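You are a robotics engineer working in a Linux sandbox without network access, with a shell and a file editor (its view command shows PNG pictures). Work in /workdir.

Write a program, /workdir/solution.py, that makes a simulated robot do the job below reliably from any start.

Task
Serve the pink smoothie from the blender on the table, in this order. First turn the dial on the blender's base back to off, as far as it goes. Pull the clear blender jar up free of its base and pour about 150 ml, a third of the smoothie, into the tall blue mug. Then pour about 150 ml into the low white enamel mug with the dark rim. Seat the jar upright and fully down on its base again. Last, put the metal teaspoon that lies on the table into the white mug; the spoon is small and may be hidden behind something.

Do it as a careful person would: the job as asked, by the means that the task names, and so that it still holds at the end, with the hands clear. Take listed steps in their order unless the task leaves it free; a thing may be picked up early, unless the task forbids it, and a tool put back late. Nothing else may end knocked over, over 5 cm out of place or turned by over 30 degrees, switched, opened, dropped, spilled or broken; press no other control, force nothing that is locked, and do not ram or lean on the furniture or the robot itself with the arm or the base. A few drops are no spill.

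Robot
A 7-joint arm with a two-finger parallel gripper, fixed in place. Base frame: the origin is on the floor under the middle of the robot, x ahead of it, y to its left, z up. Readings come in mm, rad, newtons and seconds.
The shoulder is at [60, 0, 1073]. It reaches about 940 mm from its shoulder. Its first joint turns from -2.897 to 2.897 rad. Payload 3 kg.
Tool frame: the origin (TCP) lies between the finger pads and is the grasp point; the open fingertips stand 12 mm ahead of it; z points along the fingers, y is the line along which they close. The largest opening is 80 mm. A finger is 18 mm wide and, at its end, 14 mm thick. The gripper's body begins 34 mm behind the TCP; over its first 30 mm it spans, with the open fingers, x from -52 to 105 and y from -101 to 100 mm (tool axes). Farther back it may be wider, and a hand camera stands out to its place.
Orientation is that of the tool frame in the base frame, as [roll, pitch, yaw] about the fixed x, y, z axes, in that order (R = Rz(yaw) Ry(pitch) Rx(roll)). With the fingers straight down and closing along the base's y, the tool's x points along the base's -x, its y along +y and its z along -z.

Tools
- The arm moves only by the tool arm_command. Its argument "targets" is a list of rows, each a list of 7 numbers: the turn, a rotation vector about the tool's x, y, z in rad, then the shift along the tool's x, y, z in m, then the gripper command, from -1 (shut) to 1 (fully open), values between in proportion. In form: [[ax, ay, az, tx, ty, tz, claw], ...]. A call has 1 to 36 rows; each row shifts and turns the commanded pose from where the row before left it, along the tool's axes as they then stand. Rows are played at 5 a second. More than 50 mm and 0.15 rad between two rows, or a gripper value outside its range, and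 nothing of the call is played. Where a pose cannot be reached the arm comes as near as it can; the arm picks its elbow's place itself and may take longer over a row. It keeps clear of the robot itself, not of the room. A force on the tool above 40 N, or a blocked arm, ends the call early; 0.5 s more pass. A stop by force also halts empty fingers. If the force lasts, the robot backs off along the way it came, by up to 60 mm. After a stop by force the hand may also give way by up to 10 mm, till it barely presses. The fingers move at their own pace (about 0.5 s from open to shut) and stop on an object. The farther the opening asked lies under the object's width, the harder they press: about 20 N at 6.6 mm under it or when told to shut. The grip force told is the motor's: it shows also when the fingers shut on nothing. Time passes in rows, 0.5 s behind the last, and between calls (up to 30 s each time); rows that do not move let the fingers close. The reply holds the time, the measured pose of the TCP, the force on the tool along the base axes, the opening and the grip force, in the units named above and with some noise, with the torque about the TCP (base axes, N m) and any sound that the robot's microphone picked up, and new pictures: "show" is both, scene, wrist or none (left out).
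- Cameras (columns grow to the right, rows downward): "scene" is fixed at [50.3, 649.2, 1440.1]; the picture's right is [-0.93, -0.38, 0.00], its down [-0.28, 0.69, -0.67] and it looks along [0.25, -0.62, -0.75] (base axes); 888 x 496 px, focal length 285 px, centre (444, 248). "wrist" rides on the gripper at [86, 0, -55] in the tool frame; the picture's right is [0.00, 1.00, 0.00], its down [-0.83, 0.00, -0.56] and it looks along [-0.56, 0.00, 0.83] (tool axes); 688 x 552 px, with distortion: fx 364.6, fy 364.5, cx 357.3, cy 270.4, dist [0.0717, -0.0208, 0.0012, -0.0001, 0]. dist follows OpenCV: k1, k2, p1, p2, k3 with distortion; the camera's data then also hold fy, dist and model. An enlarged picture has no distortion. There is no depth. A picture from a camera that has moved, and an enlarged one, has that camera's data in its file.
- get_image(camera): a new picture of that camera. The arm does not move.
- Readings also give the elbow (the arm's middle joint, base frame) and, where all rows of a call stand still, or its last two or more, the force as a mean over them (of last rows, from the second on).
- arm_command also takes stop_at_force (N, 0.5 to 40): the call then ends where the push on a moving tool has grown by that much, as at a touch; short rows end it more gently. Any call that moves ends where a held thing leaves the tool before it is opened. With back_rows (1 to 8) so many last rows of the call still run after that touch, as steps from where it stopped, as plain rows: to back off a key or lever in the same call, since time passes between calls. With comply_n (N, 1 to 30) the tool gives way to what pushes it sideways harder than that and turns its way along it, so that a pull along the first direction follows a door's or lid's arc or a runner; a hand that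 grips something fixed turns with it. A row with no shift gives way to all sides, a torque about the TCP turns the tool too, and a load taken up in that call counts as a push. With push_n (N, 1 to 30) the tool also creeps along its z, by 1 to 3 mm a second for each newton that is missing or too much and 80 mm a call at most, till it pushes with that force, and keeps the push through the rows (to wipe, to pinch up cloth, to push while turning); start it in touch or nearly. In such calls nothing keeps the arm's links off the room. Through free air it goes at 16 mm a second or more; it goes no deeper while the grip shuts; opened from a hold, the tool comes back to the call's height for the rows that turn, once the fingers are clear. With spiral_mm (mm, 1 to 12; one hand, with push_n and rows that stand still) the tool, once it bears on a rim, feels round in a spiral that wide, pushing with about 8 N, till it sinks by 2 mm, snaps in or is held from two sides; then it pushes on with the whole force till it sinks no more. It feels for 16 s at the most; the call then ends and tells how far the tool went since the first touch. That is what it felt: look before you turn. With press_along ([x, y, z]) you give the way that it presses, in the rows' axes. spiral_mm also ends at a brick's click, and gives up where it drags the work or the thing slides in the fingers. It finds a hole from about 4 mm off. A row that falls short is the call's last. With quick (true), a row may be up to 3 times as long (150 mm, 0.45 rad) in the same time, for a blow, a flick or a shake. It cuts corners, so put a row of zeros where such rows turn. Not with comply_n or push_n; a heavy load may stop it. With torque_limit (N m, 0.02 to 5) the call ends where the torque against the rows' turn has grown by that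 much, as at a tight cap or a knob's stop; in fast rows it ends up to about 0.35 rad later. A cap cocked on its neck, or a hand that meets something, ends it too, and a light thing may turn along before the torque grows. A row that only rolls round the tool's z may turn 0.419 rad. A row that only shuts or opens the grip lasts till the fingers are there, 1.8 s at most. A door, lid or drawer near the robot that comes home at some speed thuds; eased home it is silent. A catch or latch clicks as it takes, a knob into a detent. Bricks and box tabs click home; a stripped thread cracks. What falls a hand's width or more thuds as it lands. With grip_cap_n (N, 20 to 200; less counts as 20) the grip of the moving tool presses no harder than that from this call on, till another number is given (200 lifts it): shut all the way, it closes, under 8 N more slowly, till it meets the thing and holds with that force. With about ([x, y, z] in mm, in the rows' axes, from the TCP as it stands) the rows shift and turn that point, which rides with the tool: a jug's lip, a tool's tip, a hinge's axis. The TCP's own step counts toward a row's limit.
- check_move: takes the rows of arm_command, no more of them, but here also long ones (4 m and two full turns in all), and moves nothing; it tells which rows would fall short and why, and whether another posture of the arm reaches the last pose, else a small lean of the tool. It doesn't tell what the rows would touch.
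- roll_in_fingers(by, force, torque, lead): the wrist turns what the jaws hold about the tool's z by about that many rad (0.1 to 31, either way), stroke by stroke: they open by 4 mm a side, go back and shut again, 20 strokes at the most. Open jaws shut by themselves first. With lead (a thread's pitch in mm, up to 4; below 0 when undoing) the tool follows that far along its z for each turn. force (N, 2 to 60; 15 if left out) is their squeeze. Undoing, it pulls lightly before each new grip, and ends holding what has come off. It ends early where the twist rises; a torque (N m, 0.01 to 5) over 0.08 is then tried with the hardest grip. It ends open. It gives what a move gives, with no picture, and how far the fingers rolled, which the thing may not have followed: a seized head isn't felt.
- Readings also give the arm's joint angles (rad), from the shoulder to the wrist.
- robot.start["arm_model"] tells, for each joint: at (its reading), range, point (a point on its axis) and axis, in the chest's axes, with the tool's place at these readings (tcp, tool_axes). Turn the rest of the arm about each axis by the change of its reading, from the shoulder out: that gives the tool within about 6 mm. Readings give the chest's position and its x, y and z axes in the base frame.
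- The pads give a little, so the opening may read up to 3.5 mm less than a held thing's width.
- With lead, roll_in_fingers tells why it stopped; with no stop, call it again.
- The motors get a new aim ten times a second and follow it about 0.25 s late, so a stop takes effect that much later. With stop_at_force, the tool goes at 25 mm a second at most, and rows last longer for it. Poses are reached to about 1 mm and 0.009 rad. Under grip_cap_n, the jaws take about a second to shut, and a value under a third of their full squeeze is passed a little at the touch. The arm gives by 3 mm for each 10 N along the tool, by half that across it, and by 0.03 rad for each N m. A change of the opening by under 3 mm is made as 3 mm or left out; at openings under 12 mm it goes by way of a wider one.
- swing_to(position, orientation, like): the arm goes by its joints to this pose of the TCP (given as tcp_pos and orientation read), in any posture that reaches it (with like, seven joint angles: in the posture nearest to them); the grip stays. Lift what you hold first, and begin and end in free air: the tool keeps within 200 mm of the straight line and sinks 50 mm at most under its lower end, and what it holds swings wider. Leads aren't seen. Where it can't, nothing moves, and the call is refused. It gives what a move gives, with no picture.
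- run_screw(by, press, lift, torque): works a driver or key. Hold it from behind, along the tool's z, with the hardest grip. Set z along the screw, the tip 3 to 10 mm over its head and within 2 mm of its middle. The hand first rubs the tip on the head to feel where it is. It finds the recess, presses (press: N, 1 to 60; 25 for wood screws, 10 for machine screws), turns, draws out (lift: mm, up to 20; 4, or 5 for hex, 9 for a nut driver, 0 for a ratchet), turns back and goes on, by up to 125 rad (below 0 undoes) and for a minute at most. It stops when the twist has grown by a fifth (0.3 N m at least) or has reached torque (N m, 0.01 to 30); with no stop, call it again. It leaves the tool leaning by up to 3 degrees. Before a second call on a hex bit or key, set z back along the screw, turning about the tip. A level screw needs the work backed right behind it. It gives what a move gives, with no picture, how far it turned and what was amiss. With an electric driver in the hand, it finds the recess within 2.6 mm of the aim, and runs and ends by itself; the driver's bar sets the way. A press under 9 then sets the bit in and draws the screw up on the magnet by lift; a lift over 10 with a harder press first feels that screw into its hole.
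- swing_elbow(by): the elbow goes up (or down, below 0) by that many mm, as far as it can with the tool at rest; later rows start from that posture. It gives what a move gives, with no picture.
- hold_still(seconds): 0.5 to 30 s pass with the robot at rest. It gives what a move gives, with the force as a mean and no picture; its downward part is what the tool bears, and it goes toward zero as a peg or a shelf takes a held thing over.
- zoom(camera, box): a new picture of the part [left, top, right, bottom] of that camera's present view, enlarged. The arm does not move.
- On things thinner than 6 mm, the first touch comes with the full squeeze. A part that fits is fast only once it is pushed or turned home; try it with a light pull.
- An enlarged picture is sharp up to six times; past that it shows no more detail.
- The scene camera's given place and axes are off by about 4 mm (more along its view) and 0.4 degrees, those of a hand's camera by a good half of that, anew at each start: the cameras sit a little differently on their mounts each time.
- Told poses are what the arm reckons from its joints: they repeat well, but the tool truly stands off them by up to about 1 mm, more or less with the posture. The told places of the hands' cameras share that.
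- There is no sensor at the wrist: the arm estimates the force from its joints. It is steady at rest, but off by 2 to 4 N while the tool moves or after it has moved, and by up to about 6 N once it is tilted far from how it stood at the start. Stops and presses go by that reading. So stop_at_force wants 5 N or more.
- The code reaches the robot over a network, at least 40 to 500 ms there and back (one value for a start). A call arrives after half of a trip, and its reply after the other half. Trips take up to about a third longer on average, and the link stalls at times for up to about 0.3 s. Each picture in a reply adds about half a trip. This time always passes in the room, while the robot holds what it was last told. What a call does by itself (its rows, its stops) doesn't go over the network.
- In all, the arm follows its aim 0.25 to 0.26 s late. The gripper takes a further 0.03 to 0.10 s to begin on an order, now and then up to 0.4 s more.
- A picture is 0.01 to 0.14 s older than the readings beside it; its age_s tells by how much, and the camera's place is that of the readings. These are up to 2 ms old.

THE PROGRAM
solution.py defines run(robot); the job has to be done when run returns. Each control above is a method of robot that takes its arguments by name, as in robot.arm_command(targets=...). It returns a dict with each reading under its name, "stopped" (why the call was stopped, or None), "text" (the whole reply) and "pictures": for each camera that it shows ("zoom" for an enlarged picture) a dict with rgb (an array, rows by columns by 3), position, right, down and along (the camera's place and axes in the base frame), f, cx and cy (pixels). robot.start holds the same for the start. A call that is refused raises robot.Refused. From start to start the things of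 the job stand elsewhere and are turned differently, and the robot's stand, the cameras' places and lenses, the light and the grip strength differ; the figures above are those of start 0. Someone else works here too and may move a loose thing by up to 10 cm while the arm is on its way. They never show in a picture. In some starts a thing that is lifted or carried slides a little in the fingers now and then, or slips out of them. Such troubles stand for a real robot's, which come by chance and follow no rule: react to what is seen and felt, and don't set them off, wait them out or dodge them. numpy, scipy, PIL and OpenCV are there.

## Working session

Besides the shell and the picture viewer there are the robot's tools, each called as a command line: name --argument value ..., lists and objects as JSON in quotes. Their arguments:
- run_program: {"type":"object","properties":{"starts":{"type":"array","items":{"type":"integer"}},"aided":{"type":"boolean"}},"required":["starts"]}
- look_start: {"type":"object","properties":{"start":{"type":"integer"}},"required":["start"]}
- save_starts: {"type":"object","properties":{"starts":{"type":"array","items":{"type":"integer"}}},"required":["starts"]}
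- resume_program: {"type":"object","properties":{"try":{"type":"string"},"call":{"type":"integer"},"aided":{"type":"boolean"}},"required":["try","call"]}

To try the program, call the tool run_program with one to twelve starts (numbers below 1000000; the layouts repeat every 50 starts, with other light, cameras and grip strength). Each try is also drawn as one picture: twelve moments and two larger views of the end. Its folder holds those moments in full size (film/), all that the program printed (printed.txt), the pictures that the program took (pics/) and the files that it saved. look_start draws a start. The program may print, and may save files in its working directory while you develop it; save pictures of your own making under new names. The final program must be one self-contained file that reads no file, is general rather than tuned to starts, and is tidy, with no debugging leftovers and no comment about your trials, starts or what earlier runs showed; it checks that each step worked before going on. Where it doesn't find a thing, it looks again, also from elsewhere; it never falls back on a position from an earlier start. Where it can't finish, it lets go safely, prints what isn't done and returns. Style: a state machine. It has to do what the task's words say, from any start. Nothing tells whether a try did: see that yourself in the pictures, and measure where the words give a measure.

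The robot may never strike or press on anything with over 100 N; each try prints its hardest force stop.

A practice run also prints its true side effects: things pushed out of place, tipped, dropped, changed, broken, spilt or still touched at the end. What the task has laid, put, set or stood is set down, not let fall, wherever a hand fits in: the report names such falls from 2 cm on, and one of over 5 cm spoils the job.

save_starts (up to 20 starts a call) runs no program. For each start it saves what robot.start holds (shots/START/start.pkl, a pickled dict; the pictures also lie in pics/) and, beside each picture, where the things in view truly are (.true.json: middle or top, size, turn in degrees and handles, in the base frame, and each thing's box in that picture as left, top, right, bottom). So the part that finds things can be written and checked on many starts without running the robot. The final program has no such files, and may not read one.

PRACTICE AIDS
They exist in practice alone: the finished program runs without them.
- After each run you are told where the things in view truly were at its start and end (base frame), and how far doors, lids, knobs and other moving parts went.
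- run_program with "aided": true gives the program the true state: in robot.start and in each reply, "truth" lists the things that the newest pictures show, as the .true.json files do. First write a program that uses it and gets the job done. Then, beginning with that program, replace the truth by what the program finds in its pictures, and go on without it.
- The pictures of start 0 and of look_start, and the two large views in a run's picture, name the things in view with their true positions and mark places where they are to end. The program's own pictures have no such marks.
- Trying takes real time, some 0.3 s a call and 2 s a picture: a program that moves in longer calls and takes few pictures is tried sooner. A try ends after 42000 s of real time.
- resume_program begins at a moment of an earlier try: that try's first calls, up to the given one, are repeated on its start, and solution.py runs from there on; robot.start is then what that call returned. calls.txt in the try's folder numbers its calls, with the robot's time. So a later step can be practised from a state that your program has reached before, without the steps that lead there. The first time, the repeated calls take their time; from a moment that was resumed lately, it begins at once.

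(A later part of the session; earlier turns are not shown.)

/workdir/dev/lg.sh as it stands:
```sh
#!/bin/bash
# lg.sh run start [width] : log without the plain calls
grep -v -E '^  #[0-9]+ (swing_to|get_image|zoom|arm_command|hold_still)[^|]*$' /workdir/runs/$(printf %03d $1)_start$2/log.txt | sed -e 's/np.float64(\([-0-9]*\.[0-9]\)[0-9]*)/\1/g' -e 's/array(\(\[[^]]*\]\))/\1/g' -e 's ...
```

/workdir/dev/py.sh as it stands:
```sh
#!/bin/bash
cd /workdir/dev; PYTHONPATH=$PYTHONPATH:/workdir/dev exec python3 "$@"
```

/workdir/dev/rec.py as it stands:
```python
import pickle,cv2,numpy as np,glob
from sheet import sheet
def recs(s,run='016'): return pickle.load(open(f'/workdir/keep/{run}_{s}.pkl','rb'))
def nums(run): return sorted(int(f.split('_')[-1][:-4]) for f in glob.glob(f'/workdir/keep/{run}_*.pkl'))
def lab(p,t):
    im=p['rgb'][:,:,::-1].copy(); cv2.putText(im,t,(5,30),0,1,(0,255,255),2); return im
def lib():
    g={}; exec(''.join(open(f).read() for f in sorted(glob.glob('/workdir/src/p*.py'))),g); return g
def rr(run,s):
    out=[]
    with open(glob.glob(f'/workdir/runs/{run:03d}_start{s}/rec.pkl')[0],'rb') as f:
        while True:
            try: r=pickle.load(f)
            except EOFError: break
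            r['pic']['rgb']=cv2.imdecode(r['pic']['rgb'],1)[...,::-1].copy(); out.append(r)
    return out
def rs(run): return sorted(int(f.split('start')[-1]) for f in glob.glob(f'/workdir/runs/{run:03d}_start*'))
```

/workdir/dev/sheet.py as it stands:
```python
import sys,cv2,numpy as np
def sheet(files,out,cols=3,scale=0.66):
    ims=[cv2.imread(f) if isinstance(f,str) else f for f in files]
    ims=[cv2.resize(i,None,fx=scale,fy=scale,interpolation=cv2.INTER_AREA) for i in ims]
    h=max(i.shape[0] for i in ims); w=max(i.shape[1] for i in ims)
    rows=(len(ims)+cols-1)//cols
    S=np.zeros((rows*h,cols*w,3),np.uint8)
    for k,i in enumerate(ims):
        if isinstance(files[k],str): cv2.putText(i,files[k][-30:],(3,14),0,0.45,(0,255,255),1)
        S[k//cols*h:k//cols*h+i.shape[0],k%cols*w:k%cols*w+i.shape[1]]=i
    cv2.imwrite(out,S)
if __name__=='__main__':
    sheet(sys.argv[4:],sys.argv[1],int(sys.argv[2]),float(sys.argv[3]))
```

run_program --starts '[0,23,9,25,15,16,20,27,28,32,34,13]' --aided true

```text
start 0: the program ran to its end; ended at 257 s after 145 calls; force stops 0; side effects: none; picture: runs/022_start0/film.png
truly, at the start (base frame, mm): blender dial middle [502.0, 413.0, 821.0], turned to 60.0 degrees (shut 0.0, open 60.0); blender jar middle [476.0, 498.0, 1006.0], turned 8.0 degrees; tall mug middle [325.0, 295.0, 823.0], turned 169.0 degrees; enamel mug middle [322.0, 652.0, 800.0], turned 88.0 degrees; coffee spoon middle [341.0, 433.0, 767.0], turned -81.0 degrees
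truly, at the end (base frame, mm): blender jar middle [475.0, 500.0, 1006.0], turned 9.0 degrees; tall mug middle [326.0, 297.0, 823.0], turned 169.0 degrees; enamel mug middle [323.0, 652.0, 800.0], turned 88.0 degrees; coffee spoon middle [344.0, 639.0, 820.0], turned 180.0 degrees; cordless blender middle [490.0, 500.0, 838.0], turned 8.0 degrees; blender lid middle [485.0, 710.0, 777.0], turned 0.0 degrees; white cap middle [685.0, 715.0, 1029.0], turned 20.0 degrees
truly, parts that move: blender dial turns from 0 (shut) to 60 (open) degrees: 60 at the start, -0 to 60 on the way, 0 at the end

start 23: the program ran to its end; ended at 255 s after 135 calls; force stops 0; side effects: none; picture: runs/022_start23/film.png
truly, at the start (base frame, mm): blender dial middle [502.0, 463.0, 821.0], turned to 60.0 degrees (shut 0.0, open 60.0); blender jar middle [476.0, 548.0, 1006.0], turned 8.0 degrees; tall mug middle [335.0, 384.0, 823.0], turned -173.0 degrees; enamel mug middle [253.0, 660.0, 800.0], turned 95.0 degrees; coffee spoon middle [340.0, 533.0, 767.0], turned -82.0 degrees; casserole lid middle [535.0, 65.0, 919.0], turned 0.0 degrees; glass casserole middle [535.0, 65.0, 828.0], turned 0.0 degrees; ribbed baking dish middle [540.0, 45.0, 799.0], turned 2.0 degrees; clear wrap middle [336.0, 150.0, 763.0], its own corners [[254.0, 50.0, 760.0], [387.0, 32.0, 761.0], [419.0, 249.0, 760.0], [284.0, 268.0, 762.0]], 97% lying open
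truly, at the end (base frame, mm): blender dial middle [502.0, 463.0, 821.0], turned to 0.0 degrees (shut 0.0, open 60.0); blender jar middle [474.0, 550.0, 1006.0], turned 8.0 degrees; tall mug middle [337.0, 381.0, 823.0], turned -173.0 degrees; enamel mug middle [253.0, 660.0, 800.0], turned 95.0 degrees; coffee spoon middle [254.0, 663.0, 818.0], turned -84.0 degrees; cordless blender middle [490.0, 550.0, 838.0], turned 8.0 degrees; blender lid middle [485.0, 760.0, 777.0], turned 0.0 degrees
truly, parts that move: blender dial turns from 0 (shut) to 60 (open) degrees: 60 at the start, -0 to 60 on the way, 0 at the end

start 9: the program ran to its end; ended at 280 s after 160 calls; force stops 0; side effects: none; picture: runs/022_start9/film.png
truly, at the start (base frame, mm): blender dial middle [502.0, 363.0, 821.0], turned to 60.0 degrees (shut 0.0, open 60.0); blender jar middle [476.0, 448.0, 1006.0], turned 8.0 degrees; tall mug middle [405.0, 263.0, 823.0], turned -155.0 degrees; enamel mug middle [296.0, 584.0, 800.0], turned -71.0 degrees; coffee spoon middle [272.0, 471.0, 767.0], turned 174.0 degrees
truly, at the end (base frame, mm): blender dial middle [502.0, 363.0, 821.0], turned to 0.0 degrees (shut 0.0, open 60.0); blender jar middle [475.0, 449.0, 1006.0], turned 7.0 degrees; tall mug middle [397.0, 321.0, 823.0], turned -160.0 degrees; enamel mug middle [296.0, 584.0, 800.0], turned -71.0 degrees; coffee spoon middle [310.0, 599.0, 818.0], turned -178.0 degrees; cordless blender middle [490.0, 450.0, 838.0], turned 8.0 degrees; blender lid middle [485.0, 660.0, 777.0], turned 0.0 degrees
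truly, parts that move: blender dial turns from 0 (shut) to 60 (open) degrees: 60 at the start, -0 to 60 on the way, 0 at the end
solution.py:2010: RuntimeWarning: invalid value encountered in arccos
  trace(Spoon, 'go_over', lambda s, r, place: (place, r and r[3][0] - r[2][0], s.table.spoon, r and np.degrees(np.arccos(-r[2][1][2, 2]))))

start 25: the program ran to its end; ended at 270 s after 139 calls; force stops 0; side effects: none; picture: runs/022_start25/film.png
truly, at the start (base frame, mm): blender dial middle [502.0, 363.0, 821.0], turned to 60.0 degrees (shut 0.0, open 60.0); blender jar middle [476.0, 448.0, 1006.0], turned 8.0 degrees; tall mug middle [382.0, 242.0, 823.0], turned -6.0 degrees; enamel mug middle [289.0, 544.0, 800.0], turned -8.0 degrees; coffee spoon middle [271.0, 323.0, 767.0], turned -179.0 degrees; casserole lid middle [535.0, -35.0, 919.0], turned 0.0 degrees; glass casserole middle [535.0, -35.0, 828.0], turned 0.0 degrees; clear wrap middle [336.0, 50.0, 763.0], its own corners [[254.0, -50.0, 760.0], [387.0, -68.0, 761.0], [419.0, 149.0, 760.0], [284.0, 168.0, 762.0]], 97% lying open; ribbed baking dish middle [540.0, -55.0, 799.0], turned 2.0 degrees
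truly, at the end (base frame, mm): blender dial middle [502.0, 363.0, 821.0], turned to 0.0 degrees (shut 0.0, open 60.0); blender jar middle [474.0, 451.0, 1006.0], turned 8.0 degrees; tall mug middle [381.0, 246.0, 823.0], turned -6.0 degrees; enamel mug middle [289.0, 544.0, 800.0], turned -8.0 degrees; coffee spoon middle [278.0, 527.0, 819.0], turned 89.0 degrees; cordless blender middle [490.0, 450.0, 838.0], turned 8.0 degrees; blender lid middle [485.0, 660.0, 777.0], turned 0.0 degrees
truly, parts that move: blender dial turns from 0 (shut) to 60 (open) degrees: 60 at the start, -0 to 60 on the way, 0 at the end

start 15: the program ran to its end; ended at 261 s after 152 calls; force stops 0; side effects: none; picture: runs/022_start15/film.png
truly, at the start (base frame, mm): blender dial middle [502.0, 363.0, 821.0], turned to 60.0 degrees (shut 0.0, open 60.0); blender jar middle [476.0, 448.0, 1006.0], turned 8.0 degrees; tall mug middle [285.0, 261.0, 823.0], turned 5.0 degrees; enamel mug middle [346.0, 662.0, 800.0], turned 90.0 degrees; coffee spoon middle [384.0, 256.0, 767.0], turned -98.0 degrees; casserole lid middle [535.0, -35.0, 919.0], turned 0.0 degrees
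truly, at the end (base frame, mm): blender dial middle [502.0, 363.0, 821.0], turned to 0.0 degrees (shut 0.0, open 60.0); blender jar middle [478.0, 449.0, 1006.0], turned 7.0 degrees; tall mug middle [286.0, 264.0, 823.0], turned 12.0 degrees; enamel mug middle [346.0, 662.0, 800.0], turned 90.0 degrees; coffee spoon middle [371.0, 661.0, 825.0], turned -150.0 degrees; blender lid middle [485.0, 660.0, 777.0], turned 0.0 degrees; cordless blender middle [490.0, 450.0, 838.0], turned 8.0 degrees; white cap middle [685.0, 665.0, 1029.0], turned 20.0 degrees; gallon jug middle [680.0, 677.0, 891.0], turned 20.0 degrees
truly, parts that move: blender dial turns from 0 (shut) to 60 (open) degrees: 60 at the start, -0 to 60 on the way, 0 at the end

start 16: the program ran to its end; ended at 228 s after 135 calls; force stops 0; side effects: none; picture: runs/022_start16/film.png
truly, at the start (base frame, mm): blender dial middle [363.0, -502.0, 821.0], turned to 60.0 degrees (shut 0.0, open 60.0); blender jar middle [448.0, -476.0, 1006.0], turned -82.0 degrees; tall mug middle [281.0, -469.0, 823.0], turned -67.0 degrees; enamel mug middle [665.0, -309.0, 800.0], turned -113.0 degrees; coffee spoon middle [374.0, -311.0, 767.0], turned -164.0 degrees
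truly, at the end (base frame, mm): blender dial middle [363.0, -502.0, 821.0], turned to 0.0 degrees (shut 0.0, open 60.0); blender jar middle [450.0, -475.0, 1006.0], turned -84.0 degrees; tall mug middle [283.0, -467.0, 823.0], turned -65.0 degrees; enamel mug middle [665.0, -309.0, 800.0], turned -113.0 degrees; coffee spoon middle [690.0, -295.0, 819.0], turned 178.0 degrees; blender lid middle [660.0, -485.0, 777.0], turned -90.0 degrees; cordless blender middle [450.0, -490.0, 838.0], turned -82.0 degrees
truly, parts that move: blender dial turns from 0 (shut) to 60 (open) degrees: 60 at the start, -0 to 60 on the way, 0 at the end

start 20: the program ran to its end; ended at 207 s after 103 calls; force stops 0; side effects: none; picture: runs/022_start20/film.png
truly, at the start (base frame, mm): blender dial middle [502.0, 413.0, 821.0], turned to 60.0 degrees (shut 0.0, open 60.0); blender jar middle [476.0, 498.0, 1006.0], turned 8.0 degrees; tall mug middle [286.0, 337.0, 823.0], turned -76.0 degrees; enamel mug middle [286.0, 817.0, 800.0], turned -133.0 degrees; blender seat top [490.0, 500.0, 895.0], turned 8.0 degrees; coffee spoon middle [319.0, 540.0, 767.0], turned 83.0 degrees; cordless blender middle [490.0, 500.0, 838.0], turned 8.0 degrees
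truly, at the end (base frame, mm): blender dial middle [502.0, 413.0, 821.0], turned to 0.0 degrees (shut 0.0, open 60.0); blender jar middle [475.0, 500.0, 1006.0], turned 8.0 degrees; tall mug middle [286.0, 337.0, 823.0], turned -76.0 degrees; enamel mug middle [286.0, 817.0, 800.0], turned -133.0 degrees; blender seat top [490.0, 500.0, 895.0], turned 8.0 degrees; coffee spoon middle [298.0, 850.0, 820.0], turned -91.0 degrees; blender lid middle [485.0, 710.0, 777.0], turned 0.0 degrees; cordless blender middle [490.0, 500.0, 838.0], turned 8.0 degrees; white cap middle [685.0, 715.0, 1029.0], turned 20.0 degrees
truly, parts that move: blender dial turns from 0 (shut) to 60 (open) degrees: 60 at the start, -0 to 60 on the way, 0 at the end

start 27: the program ran to its end; ended at 201 s after 106 calls; force stops 0; side effects: none; picture: runs/022_start27/film.png
truly, at the start (base frame, mm): blender dial middle [502.0, 363.0, 821.0], turned to 60.0 degrees (shut 0.0, open 60.0); blender jar middle [476.0, 448.0, 1006.0], turned 8.0 degrees; tall mug middle [276.0, 269.0, 823.0], turned 164.0 degrees; enamel mug middle [322.0, 649.0, 800.0], turned -156.0 degrees; coffee spoon middle [277.0, 425.0, 767.0], turned -111.0 degrees
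truly, at the end (base frame, mm): blender dial middle [502.0, 363.0, 821.0], turned to 0.0 degrees (shut 0.0, open 60.0); blender jar middle [475.0, 449.0, 1006.0], turned 7.0 degrees; tall mug middle [276.0, 269.0, 823.0], turned 164.0 degrees; enamel mug middle [322.0, 649.0, 800.0], turned -156.0 degrees; coffee spoon middle [353.0, 646.0, 819.0], turned 150.0 degrees; cordless blender middle [490.0, 450.0, 838.0], turned 8.0 degrees; blender lid middle [485.0, 660.0, 777.0], turned 0.0 degrees; white cap middle [685.0, 665.0, 1029.0], turned 20.0 degrees; gallon jug middle [680.0, 677.0, 891.0], turned 20.0 degrees; lid middle [765.0, 465.0, 988.0], turned 50.0 degrees; napkin ring middle [639.0, 375.0, 777.0], turned 0.0 degrees; clear bag middle [665.0, 375.0, 808.0]
truly, parts that move: blender dial turns from 0 (shut) to 60 (open) degrees: 60 at the start, -0 to 60 on the way, 0 at the end

start 28: the program ran to its end; ended at 266 s after 146 calls; force stops 0; side effects: none; picture: runs/022_start28/film.png
truly, at the start (base frame, mm): blender dial middle [502.0, 363.0, 821.0], turned to 60.0 degrees (shut 0.0, open 60.0); blender jar middle [476.0, 448.0, 1006.0], turned 8.0 degrees; tall mug middle [371.0, 271.0, 823.0], turned -98.0 degrees; enamel mug middle [296.0, 664.0, 800.0], turned -59.0 degrees; coffee spoon middle [318.0, 422.0, 767.0], turned 106.0 degrees; casserole lid middle [535.0, -35.0, 919.0], turned 0.0 degrees; cordless blender middle [490.0, 450.0, 838.0], turned 8.0 degrees; clear wrap middle [336.0, 50.0, 763.0], its own corners [[254.0, -50.0, 760.0], [387.0, -68.0, 761.0], [419.0, 149.0, 760.0], [284.0, 168.0, 762.0]], 97% lying open; glass casserole middle [535.0, -35.0, 828.0], turned 0.0 degrees
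truly, at the end (base frame, mm): blender dial middle [502.0, 363.0, 821.0], turned to 0.0 degrees (shut 0.0, open 60.0); blender jar middle [479.0, 448.0, 1006.0], turned 7.0 degrees; tall mug middle [369.0, 270.0, 823.0], turned -98.0 degrees; enamel mug middle [296.0, 664.0, 800.0], turned -59.0 degrees; coffee spoon middle [309.0, 677.0, 819.0], turned 177.0 degrees; blender lid middle [485.0, 660.0, 777.0], turned 0.0 degrees; cordless blender middle [490.0, 450.0, 838.0], turned 8.0 degrees
truly, parts that move: blender dial turns from 0 (shut) to 60 (open) degrees: 60 at the start, -0 to 60 on the way, 0 at the end

start 32: the program ran to its end; ended at 263 s after 142 calls; force stops 0; side effects: none; picture: runs/022_start32/film.png
truly, at the start (base frame, mm): blender dial middle [502.0, 363.0, 821.0], turned to 60.0 degrees (shut 0.0, open 60.0); blender jar middle [476.0, 448.0, 1006.0], turned 8.0 degrees; tall mug middle [475.0, 244.0, 823.0], turned -82.0 degrees; enamel mug middle [315.0, 518.0, 800.0], turned -179.0 degrees; coffee spoon middle [304.0, 392.0, 767.0], turned -51.0 degrees
truly, at the end (base frame, mm): blender jar middle [475.0, 450.0, 1006.0], turned 8.0 degrees; tall mug middle [476.0, 244.0, 823.0], turned -84.0 degrees; enamel mug middle [315.0, 518.0, 800.0], turned -179.0 degrees; coffee spoon middle [330.0, 496.0, 820.0], turned 88.0 degrees; cordless blender middle [490.0, 450.0, 838.0], turned 8.0 degrees; blender lid middle [485.0, 660.0, 777.0], turned 0.0 degrees; white cap middle [685.0, 665.0, 1029.0], turned 20.0 degrees
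truly, parts that move: blender dial turns from 0 (shut) to 60 (open) degrees: 60 at the start, -0 to 60 on the way, 0 at the end

start 34: the program ran to its end; ended at 224 s after 104 calls; force stops 0; side effects: none; picture: runs/022_start34/film.png
truly, at the start (base frame, mm): blender dial middle [502.0, 363.0, 821.0], turned to 60.0 degrees (shut 0.0, open 60.0); blender jar middle [476.0, 448.0, 1006.0], turned 8.0 degrees; tall mug middle [291.0, 245.0, 823.0], turned 61.0 degrees; enamel mug middle [277.0, 504.0, 800.0], turned 175.0 degrees; coffee spoon middle [468.0, 271.0, 767.0], turned -87.0 degrees
truly, at the end (base frame, mm): blender dial middle [502.0, 363.0, 821.0], turned to 0.0 degrees (shut 0.0, open 60.0); blender jar middle [476.0, 451.0, 1006.0], turned 8.0 degrees; tall mug middle [291.0, 245.0, 823.0], turned 61.0 degrees; enamel mug middle [277.0, 504.0, 800.0], turned 175.0 degrees; coffee spoon middle [303.0, 484.0, 820.0], turned 120.0 degrees; cordless blender middle [490.0, 450.0, 838.0], turned 8.0 degrees; blender lid middle [485.0, 660.0, 777.0], turned 0.0 degrees
truly, parts that move: blender dial turns from 0 (shut) to 60 (open) degrees: 60 at the start, -0 to 60 on the way, 0 at the end

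start 13: the program ran to its end; ended at 259 s after 123 calls; force stops 0; side effects: none; picture: runs/022_start13/film.png
truly, at the start (base frame, mm): blender dial middle [413.0, -452.0, 821.0], turned to 60.0 degrees (shut 0.0, open 60.0); blender jar middle [498.0, -426.0, 1006.0], turned -82.0 degrees; tall mug middle [301.0, -433.0, 823.0], turned 87.0 degrees; enamel mug middle [783.0, -232.0, 800.0], turned 3.0 degrees; coffee spoon middle [468.0, -214.0, 767.0], turned 113.0 degrees
truly, at the end (base frame, mm): blender dial middle [413.0, -452.0, 821.0], turned to 0.0 degrees (shut 0.0, open 60.0); blender jar middle [501.0, -423.0, 1006.0], turned -83.0 degrees; tall mug middle [299.0, -434.0, 823.0], turned 91.0 degrees; enamel mug middle [783.0, -232.0, 800.0], turned 3.0 degrees; coffee spoon middle [768.0, -253.0, 819.0], turned 89.0 degrees; blender lid middle [710.0, -435.0, 777.0], turned -90.0 degrees; cordless blender middle [500.0, -440.0, 838.0], turned -82.0 degrees; white cap middle [715.0, -635.0, 1029.0], turned -70.0 degrees; gallon jug middle [727.0, -630.0, 891.0], turned -70.0 degrees
truly, parts that move: blender dial turns from 0 (shut) to 60 (open) degrees: 60 at the start, -0 to 60 on the way, 0 at the end
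```

```bash
cd /workdir; dev/lg.sh 22 9 200 | head -70; for s in 0 23 9 25 15 16 20 27 28 32 34 13; do echo "--- $s"; grep -E "^[A-Z_]+:|go_over|look_at_spoon|> pick|> touch|STOP|Not done|REFUSED" runs/022_start$s/log.txt | sed -e 's/np.float64(\([-0-9]*\.[0-9]\)[0-9]*)/\1/g' -e 's/array(\(\[[^]]*\]\))/\1/g' -e 's/,  */, /g' -e 's/\[  */[/g' -e 's/, 760\. *\]/]/g' | grep -v STOP | cut -c1-150; done
```

```text
== FIND_BLENDER 0.0
   > look_at_blender (True, [492., 408.], [489.5, 452.7], 446.3, [-80.0, -51.9, -28.0], -21.0, [-0.5, 2.8, 0. ])
== FIND_MUGS 5.2
   > spot_mug [(0, 0.8)]
   > look_at_mug (True, 'white', [289.7, 599.1], [290.3, 598.1], -71.0, [-0.5, -1. , 0. ])
   > spot_mug [(0, 0.8)]
   > look_at_mug (True, 'blue', [421.1, 273.6], [421.2, 271.5], -156.0, [-1.5, 0.2, 0. ])
== READ_DIAL 27.3
   > read_dial (61.1, [504.6, 351.2, 822.1], 60.0)
== MAKE_ROOM 30.0
   > spot_mug [(2, 0.8)]
   > look_at_mug (True, 'blue', [421.2, 271.5], [420.5, 269.8], -157.5, [-2.2, -1.5, 0. ])
   > parking_places [([-80., 104., 0.], 12), ([-8., -112., 0.], 19), ([-112., 80., 0.], 12), ([-128., 40., 0.], 19), ([-48., -112., 0.], 19), ([-104., 136., 0.], 12), ([-136., 112., 0.], 12), ([-152.,
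   > spot_mug [(1, 0.7)]
   > spot_mug []
MAKE_ROOM: the blue mug is no longer there
== FIND_MUGS 40.6
   > spot_mug [(0, 0.8)]
   > look_at_mug (True, 'white', [290.3, 598.1], [291.1, 598.3], -71.0, [0.3, -0.8, 0. ])
   > spot_mug [(0, 0.8)]
   > look_at_mug (True, 'blue', [420.8, 270.6], [410.6, 328.7], None, [-0.8, 0.3, 0. ])
== READ_DIAL 53.6
   > read_dial (63.2, [506.2, 351.1, 822.1], 60.0)
== MAKE_ROOM 57.5
   > spot_mug [(0, 0.8)]
   > look_at_mug (True, 'blue', [410.6, 328.7], [411. , 328.7], None, [-0.4, 0.4, 0. ])
   > parking_places [([-152., -128., 0.], 19), ([-152., -168., 0.], 19), ([-112., -176., 0.], 19), ([-152., -208., 0.], 19), ([-80., -200., 0.], 19), ([-40., -216., 0.], 19), ([-152., -88., 0.], 19)]
   > spot_mug [(1, 0.8)]
   > spot_mug [(0, 0.6)]
   > touch 1.7
   > spot_mug [(2, 0.6)]
   > look_at_mug (True, 'blue', [331. , 128.7], [330., 126.], -162.0, [-2.2, -2.9, 0. ])
== MAKE_ROOM 85.5
== TURN_DIAL 85.5
== READ_DIAL 105.0
   > read_dial (-3.8, [505.3, 351.6, 822.1], 0.0)
== RETURN_MUGS 106.8
   > spot_mug [(2, 0.5)]
   > look_at_mug (True, 'blue', [330., 126.], [328.8, 126.7], -161.0, [-3.5, -2.3, 0. ])
   > spot_mug [(3, 0.8)]
   > spot_mug [(1, 0.7)]
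   > touch 2.5
   > spot_mug [(0, 0.8)]
   > look_at_mug (True, 'blue', [410.5, 327.9], [414.5, 328.2], -160.0, [-0.8, 0.6, 0. ])
== GRIP_JAR 136.2
   > spot_mug [(0, 0.8)]
   > look_at_mug (True, 'blue', [414.5, 328.2], [414.4, 328.4], -160.0, [-1. , 0.8, 0. ])
   > spot_mug [(0, 0.8)]
   > look_at_mug (True, 'white', [291.1, 598.3], [291.2, 598.5], -71.0, [0.4, -0.6, 0. ])
   > pour_room ('blue', 44.4, '')
   > pour_room ('white', 45.7, '')
   > look ([-22.5, -0.1, -0.1, 0.4, -3.9], {'centre': [476.0, 448.0, 1006.0], 'yaw': 8.0, 'tilt': 0, 'handles': [[394.0, 489.0, 1022.0]]})
   > look ([-22.1, -0.1, -0.1, 1.3, -3.6], {'centre': [476.0, 448.0, 1006.0], 'yaw': 8.0, 'tilt': 0, 'handles': [[394.0, 489.0, 1022.0]]})
== LIFT_JAR 152.3
   > check_hold (np.True_, [126.3, -1. , -1.2, -0.9, -0.2, 0.1], [618.7, 395.3, 209. , -22.2, 16.3], {'centre': [511.0, 433.0, 1093.0], 'yaw': 9.0, 'tilt': 16, 'handles': [[437.0, 471.0, 1134.0]]})
== POUR 159.1
   > pour_room ('blue', 45.2, array([-100., -100., -100., -100., -100., -2., 6., 13., 20., 23., 25., 27., 30., 33., 36., 40., 40., 45., 36., 12., -14., -20., -100., -30., -34., -29., -100.,
       -100., -100., -100., -100., -100., -100., -100., -100.]))
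   > check_hold (np.True_, [126.5, 0.6, -2.7, -1. , -0.4, 0.2], [415.8, 326.9, 199.9, -17.3, 34.3], {'centre': [285.0, 362.0, 1087.0], 'yaw': 18.0, 'tilt': 35, 'handles': [[224.0, 389.0, 1152.0]]})
== POUR 166.3
   > pour_room ('white', 41.9, array([-100., -100., -100., -100., -100., -100., -100., -100., -100., -100., -100., -100., -100., -100., -100., 11., -2., -7., -5., -6., -6., -4., 3., 16., 32., 36., 40.
         42., 35., 29., 25., 5., -100., -100., -100.]))
   > check_hold (np.True_, [126.3, 0.2, -2.2, -0.3, -1. , 0.3], [289.9, 599.4, 198.7, 37.2, 35.6], {'centre': [187.0, 510.0, 1086.0], 'yaw': 73.0, 'tilt': 36, 'handles': [[130.0, 477.0, 1152.0]]})
== SEAT_JAR 174.7
   > check_hold (np.True_, [126. , -0.1, -2.4, -1.3, 0.2, -0.1], [621.7, 396. , 205.5, -22.2, 18.8], {'centre': [510.0, 436.0, 1091.0], 'yaw': 9.0, 'tilt': 19, 'handles': [[438.0, 474.0, 1135.0]]})
   > look ([-22.8, 1.1, 0.2, -0.2, -1.6], {'centre': [475.0, 449.0, 1007.0], 'yaw': 7.0, 'tilt': 1, 'handles': [[394.0, 491.0, 1025.0]]})
== RELEASE_JAR 183.8
  #122 arm_command t187.2 real538 cpu0.3 rows2 p[393.3  490.9 1020.8] F[6.4 -0.9 -1.8] w43.9 | out of reach, approached as far as the arm can: row 1 (row 1: the arm can't take that pose from this post
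   > look ([-23. , -0.1, -0.1, -0. , -2.9], {'centre': [475.0, 449.0, 1006.0], 'yaw': 7.0, 'tilt': 0, 'handles': [[393.0, 491.0, 1022.0]]})
== CHECK_SERVINGS 189.6
--- 0
   > touch 2.2
   > touch 1.8
  #111 get_image t-1.0 real620 cpu0.0 look_at_spoon<g<<genexpr>
  #112 zoom t-1.0 real621 cpu0.0 look_at_spoon<g<<genexpr>
  #113 zoom t-1.0 real625 cpu1.1 look_at_spoon<g<<genexpr>
   > look_at_spoon (True, [344. , 431.8], ([341.7, 431.6], 277.7), [0.7, -1.4, 0. ])
   > pick (False, None, 43.8)
   > go_over (46.5, None, ([341.7, 431.6], 277.7), None)
   > go_over (0, [-60., -20., 0.], ([281.7, 411.6], 277.7), 34.9)
   > touch 8.4
  #122 get_image t-1.0 real689 cpu0.0 look_at_spoon<g<find_spoon
  #123 zoom t-1.0 real690 cpu0.0 look_at_spoon<g<find_spoon
  #124 zoom t-1.0 real695 cpu1.1 look_at_spoon<g<find_spoon
   > look_at_spoon (True, [281.7, 411.6], ([295.8, 415. ], 277.4), [0.8, -1. , 0. ])
   > touch 0.3
   > pick (True, (-20, 16, -1), 6.4)
--- 23
   > touch 2.2
   > touch 2.3
  #103 get_image t-1.0 real500 cpu0.0 look_at_spoon<g<<genexpr>
  #104 zoom t-1.0 real501 cpu0.0 look_at_spoon<g<<genexpr>
  #105 zoom t-1.0 real506 cpu1.1 look_at_spoon<g<<genexpr>
   > look_at_spoon (True, [341.9, 529.5], ([339.8, 530.8], 278.7), [-0.2, -2.2, 0. ])
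   > pick (False, None, 43.9)
   > go_over (46.5, None, ([339.8, 530.8], 278.7), None)
   > go_over (0, [-90., -70., 0.], ([249.8, 460.8], 278.7), 24.9)
   > touch 8.9
  #114 get_image t-1.0 real572 cpu0.0 look_at_spoon<g<find_spoon
  #115 zoom t-1.0 real574 cpu0.0 look_at_spoon<g<find_spoon
  #116 zoom t-1.0 real583 cpu1.2 look_at_spoon<g<find_spoon
   > look_at_spoon (True, [249.8, 460.8], ([254.8, 463.3], 279.2), [-0.2, -1.7, 0. ])
   > touch 0.6
   > pick (True, (-35, 16, 1), 6.6)
--- 9
MAKE_ROOM: the blue mug is no longer there
   > touch 1.7
   > touch 2.5
  #127 get_image t-1.0 real670 cpu0.0 look_at_spoon<g<<genexpr>
  #128 zoom t-1.0 real672 cpu0.0 look_at_spoon<g<<genexpr>
  #129 zoom t-1.0 real678 cpu1.2 look_at_spoon<g<<genexpr>
   > look_at_spoon (True, [288.6, 468.8], ([270.7, 471.2], 174.2), [-1.3, 0.2, 0. ])
   > pick (False, None, 43.9)
   > go_over (46.5, [10., 0., 0.], ([245.9, 430.8], 104.2), np.float64(nan))
   > touch 5.9
  #139 get_image t-1.0 real744 cpu0.0 look_at_spoon<g<find_spoon
  #140 zoom t-1.0 real746 cpu0.0 look_at_spoon<g<find_spoon
  #141 zoom t-1.0 real751 cpu0.9 look_at_spoon<g<find_spoon
   > look_at_spoon (True, [245.9, 430.8], ([245.2, 430. ], 104.1), [-0.8, 1. , 0. ])
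   > touch 0.4
   > pick (True, (-35, 16, -1), 7.1)
--- 25
   > touch 2.5
   > touch 2.0
  #103 get_image t-1.0 real579 cpu0.0 look_at_spoon<g<<genexpr>
  #104 zoom t-1.0 real580 cpu0.0 look_at_spoon<g<<genexpr>
  #105 zoom t-1.0 real584 cpu1.0 look_at_spoon<g<<genexpr>
   > look_at_spoon (True, [277.9, 323.2], ([272.5, 324.8], 181.1), [1.5, 1.8, 0. ])
   > pick (False, None, 43.9)
   > go_over (46.5, [2.9, 6.6, 0. ], ([241. , 367.9], 251.1), 12.0)
   > touch 5.9
  #114 get_image t-1.0 real652 cpu0.0 look_at_spoon<g<find_spoon
  #115 zoom t-1.0 real653 cpu0.0 look_at_spoon<g<find_spoon
  #116 zoom t-1.0 real658 cpu0.9 look_at_spoon<g<find_spoon
   > look_at_spoon (True, [241. , 367.9], ([251.4, 364.6], 227.2), [-0.6, 0.6, 0. ])
   > touch 0.7
   > pick (True, (-35, 8, 1), 7.0)
--- 15
   > touch 7.0
   > touch 1.9
GRIP_JAR: the handle points another way
GRIP_JAR: the handle points another way
  #124 get_image t-1.0 real571 cpu0.0 look_at_spoon<g<<genexpr>
  #125 zoom t-1.0 real572 cpu0.0 look_at_spoon<g<<genexpr>
  #126 zoom t-1.0 real579 cpu1.2 look_at_spoon<g<<genexpr>
   > look_at_spoon (True, [392., 252.], ([386.4, 254.4], 260.8), [2.4, -1.6, 0. ])
   > touch 0.5
   > pick (True, (-50, 8, 1), 8.4)
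--- 16
   > touch 1.5
   > touch 1.2
  #112 get_image t-1.0 real624 cpu0.0 look_at_spoon<g<<genexpr>
  #113 zoom t-1.0 real625 cpu0.0 look_at_spoon<g<<genexpr>
  #114 zoom t-1.0 real630 cpu1.1 look_at_spoon<g<<genexpr>
   > look_at_spoon (True, [374.5, -313.1], ([374. , -309.8], 196.2), [-0. , 1.2, 0. ])
   > touch 0.5
   > pick (True, (-35, 8, 1), 7.2)
--- 20
  #67 get_image t-1.0 real372 cpu0.0 look_at_spoon<g<<genexpr>
  #68 zoom t-1.0 real373 cpu0.0 look_at_spoon<g<<genexpr>
  #69 zoom t-1.0 real377 cpu1.0 look_at_spoon<g<<genexpr>
   > look_at_spoon (True, [319.9, 537.4], ([321., 542.], 83.1), [2., 2., 0.])
   > pick (False, None, 43.9)
   > go_over (46.5, [-10. , -0.3, 0. ], ([285.5, 553.5], 48.1), 34.9)
   > touch 3.9
  #79 get_image t-1.0 real435 cpu0.0 look_at_spoon<g<find_spoon
  #80 zoom t-1.0 real436 cpu0.0 look_at_spoon<g<find_spoon
  #81 zoom t-1.0 real442 cpu1.1 look_at_spoon<g<find_spoon
   > look_at_spoon (True, [285.5, 553.5], ([283.3, 553.5], 46.8), [2.3, 1.5, 0. ])
   > touch 0.8
   > pick (True, (-35, 16, 1), 7.1)
--- 27
  #68 get_image t-1.0 real356 cpu0.0 look_at_spoon<g<<genexpr>
  #69 zoom t-1.0 real358 cpu0.0 look_at_spoon<g<<genexpr>
  #70 zoom t-1.0 real362 cpu1.0 look_at_spoon<g<<genexpr>
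   > look_at_spoon (True, [276.5, 423.1], ([277.4, 424.4], 248.6), [0.4, -0.6, 0. ])
   > pick (False, None, 43.9)
   > go_over (46.5, [-20., 10., 0.], ([257.4, 434.4], 248.6), 34.9)
   > touch 3.5
  #79 get_image t-1.0 real414 cpu0.0 look_at_spoon<g<find_spoon
  #80 zoom t-1.0 real415 cpu0.0 look_at_spoon<g<find_spoon
  #81 zoom t-1.0 real419 cpu1.0 look_at_spoon<g<find_spoon
   > look_at_spoon (True, [257.4, 434.4], ([259.1, 434.8], 247.5), [0.1, -0.2, 0. ])
   > touch 0.9
   > pick (True, (-35, 8, 1), 7.2)
  #95 REFUSED swing_to it found no way there; nothing moved
--- 28
   > touch 1.6
   > touch 1.5
  #113 get_image t-1.0 real585 cpu0.0 look_at_spoon<g<<genexpr>
  #114 zoom t-1.0 real586 cpu0.0 look_at_spoon<g<<genexpr>
  #115 zoom t-1.0 real592 cpu1.2 look_at_spoon<g<<genexpr>
   > look_at_spoon (True, [318.8, 421.4], ([318. , 423.7], 105.3), [0. , 1.7, 0. ])
   > pick (False, None, 43.9)
   > go_over (46.5, [-60., 40., 0.], ([258. , 463.7], 105.3), 34.9)
   > touch 3.7
  #124 get_image t-1.0 real652 cpu0.0 look_at_spoon<g<find_spoon
  #125 zoom t-1.0 real654 cpu0.0 look_at_spoon<g<find_spoon
  #126 zoom t-1.0 real658 cpu0.9 look_at_spoon<g<find_spoon
   > look_at_spoon (True, [258. , 463.7], ([258.1, 462.7], 103.4), [-0.9, 1.7, 0. ])
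   > touch 0.9
   > pick (True, (-35, 16, -1), 7.0)
--- 32
   > touch 2.7
   > touch 1.9
  #105 get_image t-1.0 real529 cpu0.0 look_at_spoon<g<<genexpr>
  #106 zoom t-1.0 real530 cpu0.0 look_at_spoon<g<<genexpr>
  #107 zoom t-1.0 real538 cpu1.2 look_at_spoon<g<<genexpr>
   > look_at_spoon (True, [307.7, 389.8], ([304.7, 391.8], 308.7), [0.7, -0.2, 0. ])
   > pick (False, None, 44.0)
   > go_over (46.5, [0., -60., 0.], ([304.7, 331.8], 308.7), 24.9)
   > touch 3.8
  #118 get_image t-1.0 real634 cpu0.0 look_at_spoon<g<find_spoon
  #119 zoom t-1.0 real636 cpu0.0 look_at_spoon<g<find_spoon
  #120 zoom t-1.0 real641 cpu1.1 look_at_spoon<g<find_spoon
   > look_at_spoon (True, [304.7, 331.8], ([304.1, 332. ], 308.1), [1.1, 0. , 0. ])
   > touch 1.0
   > pick (True, (-35, 16, 1), 7.2)
--- 34
  #68 get_image t-1.0 real397 cpu0.0 look_at_spoon<g<<genexpr>
  #69 zoom t-1.0 real398 cpu0.0 look_at_spoon<g<<genexpr>
  #70 zoom t-1.0 real403 cpu1.1 look_at_spoon<g<<genexpr>
   > look_at_spoon (True, [470.8, 269. ], ([468. , 269.6], 272.0), [0. , -1.4, 0. ])
   > pick (False, None, 43.8)
   > go_over (46.5, [0., -70., 0.], ([468. , 199.6], 272.0), 12.0)
   > touch 7.7
  #80 get_image t-1.0 real473 cpu0.0 look_at_spoon<g<find_spoon
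  #81 zoom t-1.0 real474 cpu0.0 look_at_spoon<g<find_spoon
  #82 zoom t-1.0 real484 cpu1.2 look_at_spoon<g<find_spoon
   > look_at_spoon (True, [468. , 199.6], ([468.8, 201.3], 271.4), [0.8, -0.7, 0. ])
   > touch 0.9
   > pick (True, (-35, 8, 1), 7.0)
--- 13
   > touch 2.2
   > touch 2.3
  #101 get_image t-1.0 real661 cpu0.0 look_at_spoon<g<<genexpr>
  #102 zoom t-1.0 real663 cpu0.0 look_at_spoon<g<<genexpr>
  #103 zoom t-1.0 real667 cpu1.1 look_at_spoon<g<<genexpr>
   > look_at_spoon (True, [470.3, -220.8], ([468.4, -211.8], 113.6), [0.4, 2.2, 0. ])
   > touch 0.7
   > pick (True, (-35, 8, 1), 7.2)
```

```bash
cd /workdir; dev/lg.sh 22 15 220 | sed -n 1,62p | grep -v -E "spot_mug|pour_room|-100"; sed -n '/== SEAT_JAR/,/== CHECK/p' runs/022_start9/log.txt | cut -c1-220; for s in 0 23 9 25 15 16 20 27 28 32 34 13; do echo $s $(grep -h "look_at_blender" runs/022_start$s/log.txt | sed -e 's/np.float64(\([-0-9]*\.[0-9]\)[0-9]*)/\1/g' | sed -e 's/.*760. \]), //' | cut -c1-60) $(grep -A0 "> look " runs/022_start$s/log.txt | head -1 | cut -c1-60); done
```

```text
== FIND_BLENDER 0.0
   > look_at_blender (True, [480., 420.], [494.5, 449.8], 438.9, [-80.0, -51.9, -28.0], -19.0, [4.4, -0.2, 0. ])
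== FIND_MUGS 7.0
   > look_at_mug (True, 'white', [349.3, 645.9], [349.6, 647.4], 91.0, [3.6, 1.4, 0. ])
   > look_at_mug (True, 'blue', [268.5, 259.1], [267.2, 259.9], None, [1.6, 0.6, 0. ])
== READ_DIAL 30.6
   > read_dial (60.5, [506.6, 350.5, 822.1], 60.0)
== MAKE_ROOM 35.2
   > look_at_mug (True, 'blue', [267.2, 259.9], [265.7, 259.6], 6.0, [0.1, 0.3, 0. ])
   > parking_places [([8., 80., 0.], 12), ([40., 104., 0.], 12), ([8., 128., 0.], 12), ([0., -104., 0.], 19), ([40., -104., 0.], 19), ([40., 152., 0.], 12), ([-8., 24., 0.], 12), ([8., 176., 0.], 12), ([16., -144., 0.], 
   > touch 7.0
   > look_at_mug (True, 'blue', [273.7, 339.6], [271.1, 342.9], 12.5, [0.2, 0. , 0. ])
== MAKE_ROOM 57.6
== TURN_DIAL 57.6
== READ_DIAL 76.2
   > read_dial (-0.8, [504. , 351.2, 822.1], 0.0)
== RETURN_MUGS 78.2
   > look_at_mug (True, 'blue', [271.1, 342.9], [270.9, 344. ], 12.0, [-0., 1., 0.])
   > touch 1.9
   > look_at_mug (True, 'blue', [266.6, 259.6], [267.1, 261.2], 12.5, [0.1, 1.3, 0. ])
== GRIP_JAR 98.9
   > look_at_mug (True, 'blue', [267.1, 261.2], [266.6, 261.2], 12.5, [-0.3, 1.2, 0. ])
   > look_at_mug (True, 'white', [349.6, 647.4], [346.9, 647.5], 91.0, [0.9, 1.5, 0. ])
GRIP_JAR: the handle points another way
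== GRIP_JAR 106.8
   > look_at_mug (True, 'blue', [266.6, 261.2], [267.6, 261.4], 12.5, [0.7, 1.5, 0. ])
   > look_at_mug (True, 'white', [346.9, 647.5], [347. , 647.3], 91.0, [1. , 1.3, 0. ])
GRIP_JAR: the handle points another way
== GRIP_JAR 120.5
   > look_at_mug (True, 'blue', [267.6, 261.4], [269.1, 260.5], 12.5, [2.2, 0.5, 0. ])
   > look_at_mug (True, 'white', [347. , 647.3], [347.2, 648. ], 91.0, [1.2, 2. , 0. ])
   > look ([-22. , -0.3, -0.2, -6.4, 0.5], {'centre': [476.0, 448.0, 1006.0], 'yaw': 8.0, 'tilt': 0, 'handles': [[394.0, 489.0, 1022.0]]})
   > look ([-23.3, 0.2, 0.1, 0.4, -3.7], {'centre': [476.0, 448.0, 1006.0], 'yaw': 8.0, 'tilt': 0, 'handles': [[394.0, 489.0, 1022.0]]})
== LIFT_JAR 142.9
   > check_hold (np.True_, [126.2, -0.6, -0.6, 0. , -0.6, 0.1], [622.2, 391.1, 205.8, -23.6, 16.7], {'centre': [513.0, 432.0, 1091.0], 'yaw': 8.0, 'tilt': 16, 'handles': [[439.0, 471.0, 1132.0]]})
== POUR 149.7
   > check_hold (np.True_, [125.6, 0.9, -2.7, -0.5, -0.7, 0. ], [268.7, 258.4, 201.3, -48.4, 35. ], {'centre': [175.0, 359.0, 1089.0], 'yaw': -13.0, 'tilt': 35, 'handles': [[135.0, 412.0, 1155.0]]})
== POUR 158.2
== SEAT_JAR 174.7
  #116 arm_command t176.1 real505 cpu0.0 rows4 p[ 436.6  474.3 1132.5] F[  6.7   0.8 -13.1] w16.1
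  #117 zoom t-1.0 real506 cpu0.0 check_hold<g<set_down
   > check_hold (np.True_, array([126. ,  -0.1,  -2.4,  -1.3,   0.2,  -0.1]), array([621.7, 396. , 205.5, -22.2,  18.8]), {'centre': [510.0, 436.0, 1091.0], 'yaw': 9.0, 'tilt': 19, 'handles': [[438.0, 474.0, 1135.0]]})
  #118 arm_command t179.3 real515 cpu0.6 rows5 p[ 428.3  476.8 1085.7] F[  7.8   1.  -11.3] w16.1
  #119 arm_command t180.8 real519 cpu0.0 rows1 p[ 431.4  475.5 1064.3] F[  7.8   0.7 -11.9] w16.1
  #120 arm_command t183.8 real528 cpu0.0 rows8 p[ 392.3  491.5 1022.1] F[ 4.8  1.2 -2.1] w15.9
  #121 zoom t-1.0 real530 cpu0.0 look<g<set_down
   > look (array([-22.8,   1.1,   0.2,  -0.2,  -1.6]), {'centre': [475.0, 449.0, 1007.0], 'yaw': 7.0, 'tilt': 1, 'handles': [[394.0, 491.0, 1025.0]]})
== RELEASE_JAR 183.8
  #122 arm_command t187.2 real538 cpu0.3 rows2 p[ 393.3  490.9 1020.8] F[ 6.4 -0.9 -1.8] w43.9 | out of reach, approached as far as the arm can: row 1 (row 1: the arm can't take that pose from this posture; 
  #123 zoom t-1.0 real540 cpu0.0 release<release_jar<g
  #124 arm_command t189.6 real544 cpu0.0 rows8 p[ 298.6  532.6 1078.6] F[ 5.9 -0.4 -1.3] w43.9
  #125 zoom t-1.0 real545 cpu0.0 look<g<release
   > look (array([-23. ,  -0.1,  -0.1,  -0. ,  -2.9]), {'centre': [475.0, 449.0, 1006.0], 'yaw': 7.0, 'tilt': 0, 'handles': [[393.0, 491.0, 1022.0]]})
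== CHECK_SERVINGS 189.6
0 #4 zoom t-1.0 real12 cpu0.0 look_at_blender<g<find_blender #6 zoom t-1.0 real21 cpu0.0 look_at_blender<g<find_blender 451.6, [-80.0, -37.9], -22.0, array([ 0.6, -1.4, 0. ])) > look (array([-22.5, -0. , -0. , -1.7, 0.6]), {'cen
23 #4 zoom t-1.0 real13 cpu0.0 look_at_blender<g<find_blender #7 zoom t-1.0 real23 cpu0.0 look_at_blender<g<find_blender 458.8, [-78.0, -28.0, -51.9], -22.0, array([ 1.1, -1.5, 0. > look (array([-22.3, -0.1, -0.1, -0.9, -0.1]), {'cen
9 #4 zoom t-1.0 real10 cpu0.0 look_at_blender<g<find_blender #6 zoom t-1.0 real16 cpu0.0 look_at_blender<g<find_blender 446.3, [-80.0, -51.9, -28.0], -21.0, array([-0.5, 2.8, 0. > look (array([-22.5, -0.1, -0.1, 0.4, -3.9]), {'cen
25 #4 zoom t-1.0 real15 cpu0.0 look_at_blender<g<find_blender #6 zoom t-1.0 real24 cpu0.0 look_at_blender<g<find_blender 474.7, [-80.0, -41.9, -18.0], -23.0, array([-0.4, -2.4, 0. > look (array([-22.2, -0. , -0. , 1.2, 2.5]), {'cen
15 #4 zoom t-1.0 real13 cpu0.0 look_at_blender<g<find_blender #6 zoom t-1.0 real21 cpu0.0 look_at_blender<g<find_blender 438.9, [-80.0, -51.9, -28.0], -19.0, array([ 4.4, -0.2, 0. > look (array([-22. , -0.3, -0.2, -6.4, 0.5]), {'cen
16 #4 zoom t-1.0 real10 cpu0.0 look_at_blender<g<find_blender #6 zoom t-1.0 real18 cpu0.0 look_at_blender<g<find_blender 457.8, [-170.0, -127.9], -112.0, array([ 1.2, -0.1, 0. ])) > look (array([-112.4, -0.1, -0.2, -1.8, 2.1]),
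20 #4 zoom t-1.0 real10 cpu0.0 look_at_blender<g<find_blender #6 zoom t-1.0 real19 cpu0.0 look_at_blender<g<find_blender 473.1, [-80.0, -32.0, -55.9], -23.0, array([ 0.6, -2.4, 0. > look (array([-22.4, -0.1, 0.3, 1.3, 2.4]), {'cen
27 #4 zoom t-1.0 real10 cpu0.0 look_at_blender<g<find_blender #6 zoom t-1.0 real16 cpu0.0 look_at_blender<g<find_blender 471.2, [-78.0, -40.0], -23.0, array([-0.3, -1.3, 0. ])) > look (array([-22.3, 0. , -0. , 0.4, 1.2]), {'cen
28 #4 zoom t-1.0 real12 cpu0.0 look_at_blender<g<find_blender #6 zoom t-1.0 real20 cpu0.0 look_at_blender<g<find_blender 464.1, [-80.0, -51.9, -28.0], -23.0, array([-1.6, -1.5, 0. > look (array([-22.1, -0. , -0.1, 1.7, 1.6]), {'cen
32 #4 zoom t-1.0 real10 cpu0.0 look_at_blender<g<find_blender #6 zoom t-1.0 real18 cpu0.0 look_at_blender<g<find_blender 459.3, [-80.0, -51.9, -28.0], -23.0, array([-0.7, 0. , 0. > look (array([-22.1, -0. , -0. , 0.8, 0.6]), {'cen
34 #4 zoom t-1.0 real11 cpu0.0 look_at_blender<g<find_blender #6 zoom t-1.0 real19 cpu0.0 look_at_blender<g<find_blender 448.5, [-80.0, -51.9, -28.0], -23.0, array([ 0.5, -0.9, 0. > look (array([-22.4, -0. , -0. , -0.9, 0.4]), {'cen
13 #4 zoom t-1.0 real12 cpu0.0 look_at_blender<g<find_blender #6 zoom t-1.0 real20 cpu0.0 look_at_blender<g<find_blender 450.4, [-170.0, -126.0, -102.0], -112.0, array([ 0.3, -1.3, > look (array([-112.1, -0.1, -0.1, 0.5, 2.4]),
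```

```bash
cd /workdir; cat dev/show.py; dev/py.sh - <<'E'
from rec import *
globals().update(lib())
np.set_printoptions(suppress=True,precision=1,linewidth=200)
R=rr(22,15)
for r in R:
    if r['who'][1] in('grip','look','look_at_blender') or r['who'][2] in ('grip',): print(r['n'],r['who'][:3],r['mount'],r['pose'][0],r['blender'])
E
grep -A12 "== SEAT_JAR" runs/022_start15/log.txt | cut -c1-200; grep "#122" runs/022_start9/calls.txt | cut -c1-600
```

```text
# show.py run cols scale start:n,n,n ...
from rec import *
import sys
run,cols,sc=int(sys.argv[1]),int(sys.argv[2]),float(sys.argv[3]); ims=[]
for a in sys.argv[4:]:
    s,ns=a.split(':'); R=rr(run,s)
    for n in ns.split(','):
        ims+=[lab(r['pic'],f"{s}#{r['n']}") for r in R if (n.isdigit() and r['n']==int(n)) or n in r['who']]
sheet(ims,'../tmp/a.jpg',cols,sc)
4 ['close_up', 'look_at_blender', 'g'] [-0.6  0.5  1. ] [ 281.   438.5 1260.2] None
6 ['close_up', 'look_at_blender', 'g'] [-0.6  0.5  1. ] [ 478.3  160.3 1178.9] None
76 ['close_up', 'grip', 'grip_jar'] [-0.6  0.5  1. ] [ 298.8  517.5 1079.3] [494.5 449.8 760. ]
86 ['close_up', 'grip', 'grip_jar'] [-0.6  0.5  1. ] [ 648.6  311.5 1080.1] [494.5 449.8 760. ]
96 ['close_up', 'grip', 'grip_jar'] [-0.6  0.5  1. ] [ 303.4  527.  1080.3] [494.5 449.8 760. ]
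97 ['close_up', 'look', 'g'] [-0.6  0.5  1. ] [ 303.4  527.  1080.3] [494.5 449.8 760. ]
100 ['close_up', 'look', 'g'] [-0.6  0.5  1. ] [ 388.9  490.6 1018.7] [494.5 449.8 760. ]
117 ['close_up', 'look', 'g'] [-0.6  0.5  1. ] [ 398.1  489.7 1022.4] [494.5 449.8 760. ]
121 ['close_up', 'look', 'g'] [-0.6  0.5  1. ] [ 305.7  537.8 1077.4] [494.5 449.8 760. ]
== SEAT_JAR 166.5
  #112 arm_command t167.9 real433 cpu0.0 rows4 p[ 438.4  472.4 1129.2] F[  2.2   2.8 -11.4] w16.0
  #113 zoom t-1.0 real434 cpu0.0 check_hold<g<set_down
   > check_hold (np.True_, array([125.8,  -0.2,  -1.2,  -0.8,   0.1,  -0.2]), array([621.9, 389.9, 201.6, -23.8,  19.3]), {'centre': [510.0, 434.0, 1088.0], 'yaw': 8.0, 'tilt': 19, 'handles': [[438.0,
  #114 arm_command t170.1 real440 cpu0.7 rows4 p[ 433.6  473.6 1085.2] F[ 2.7  1.5 -9.7] w16.0
  #115 arm_command t171.5 real444 cpu0.0 rows1 p[ 435.   472.9 1063.3] F[ 1.8  2.5 -8.7] w16.0
  #116 arm_command t174.4 real453 cpu0.0 rows4 p[ 398.1  489.7 1022.4] F[1.2 2.7 2. ] w16.0
  #117 zoom t-1.0 real454 cpu0.0 look<g<set_down
   > look (array([-24.9,   2. ,   0.4,   1.4,  -3.1]), {'centre': [479.0, 448.0, 1008.0], 'yaw': 7.0, 'tilt': 1, 'handles': [[398.0, 490.0, 1026.0]]})
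== RELEASE_JAR 174.4
  #118 arm_command t177.5 real462 cpu0.3 rows2 p[ 399.1  489.1 1022.1] F[2.5 1.2 0.4] w43.9 | out of reach, approached as far as the arm can: row 1 (row 1: the arm can't take that pose from this postu
  #119 zoom t-1.0 real464 cpu0.0 release<release_jar<g
  #120 arm_command t180.2 real469 cpu0.0 rows10 p[ 305.7  537.8 1077.4] F[ 3.7  1.  -1.7] w43.9
```

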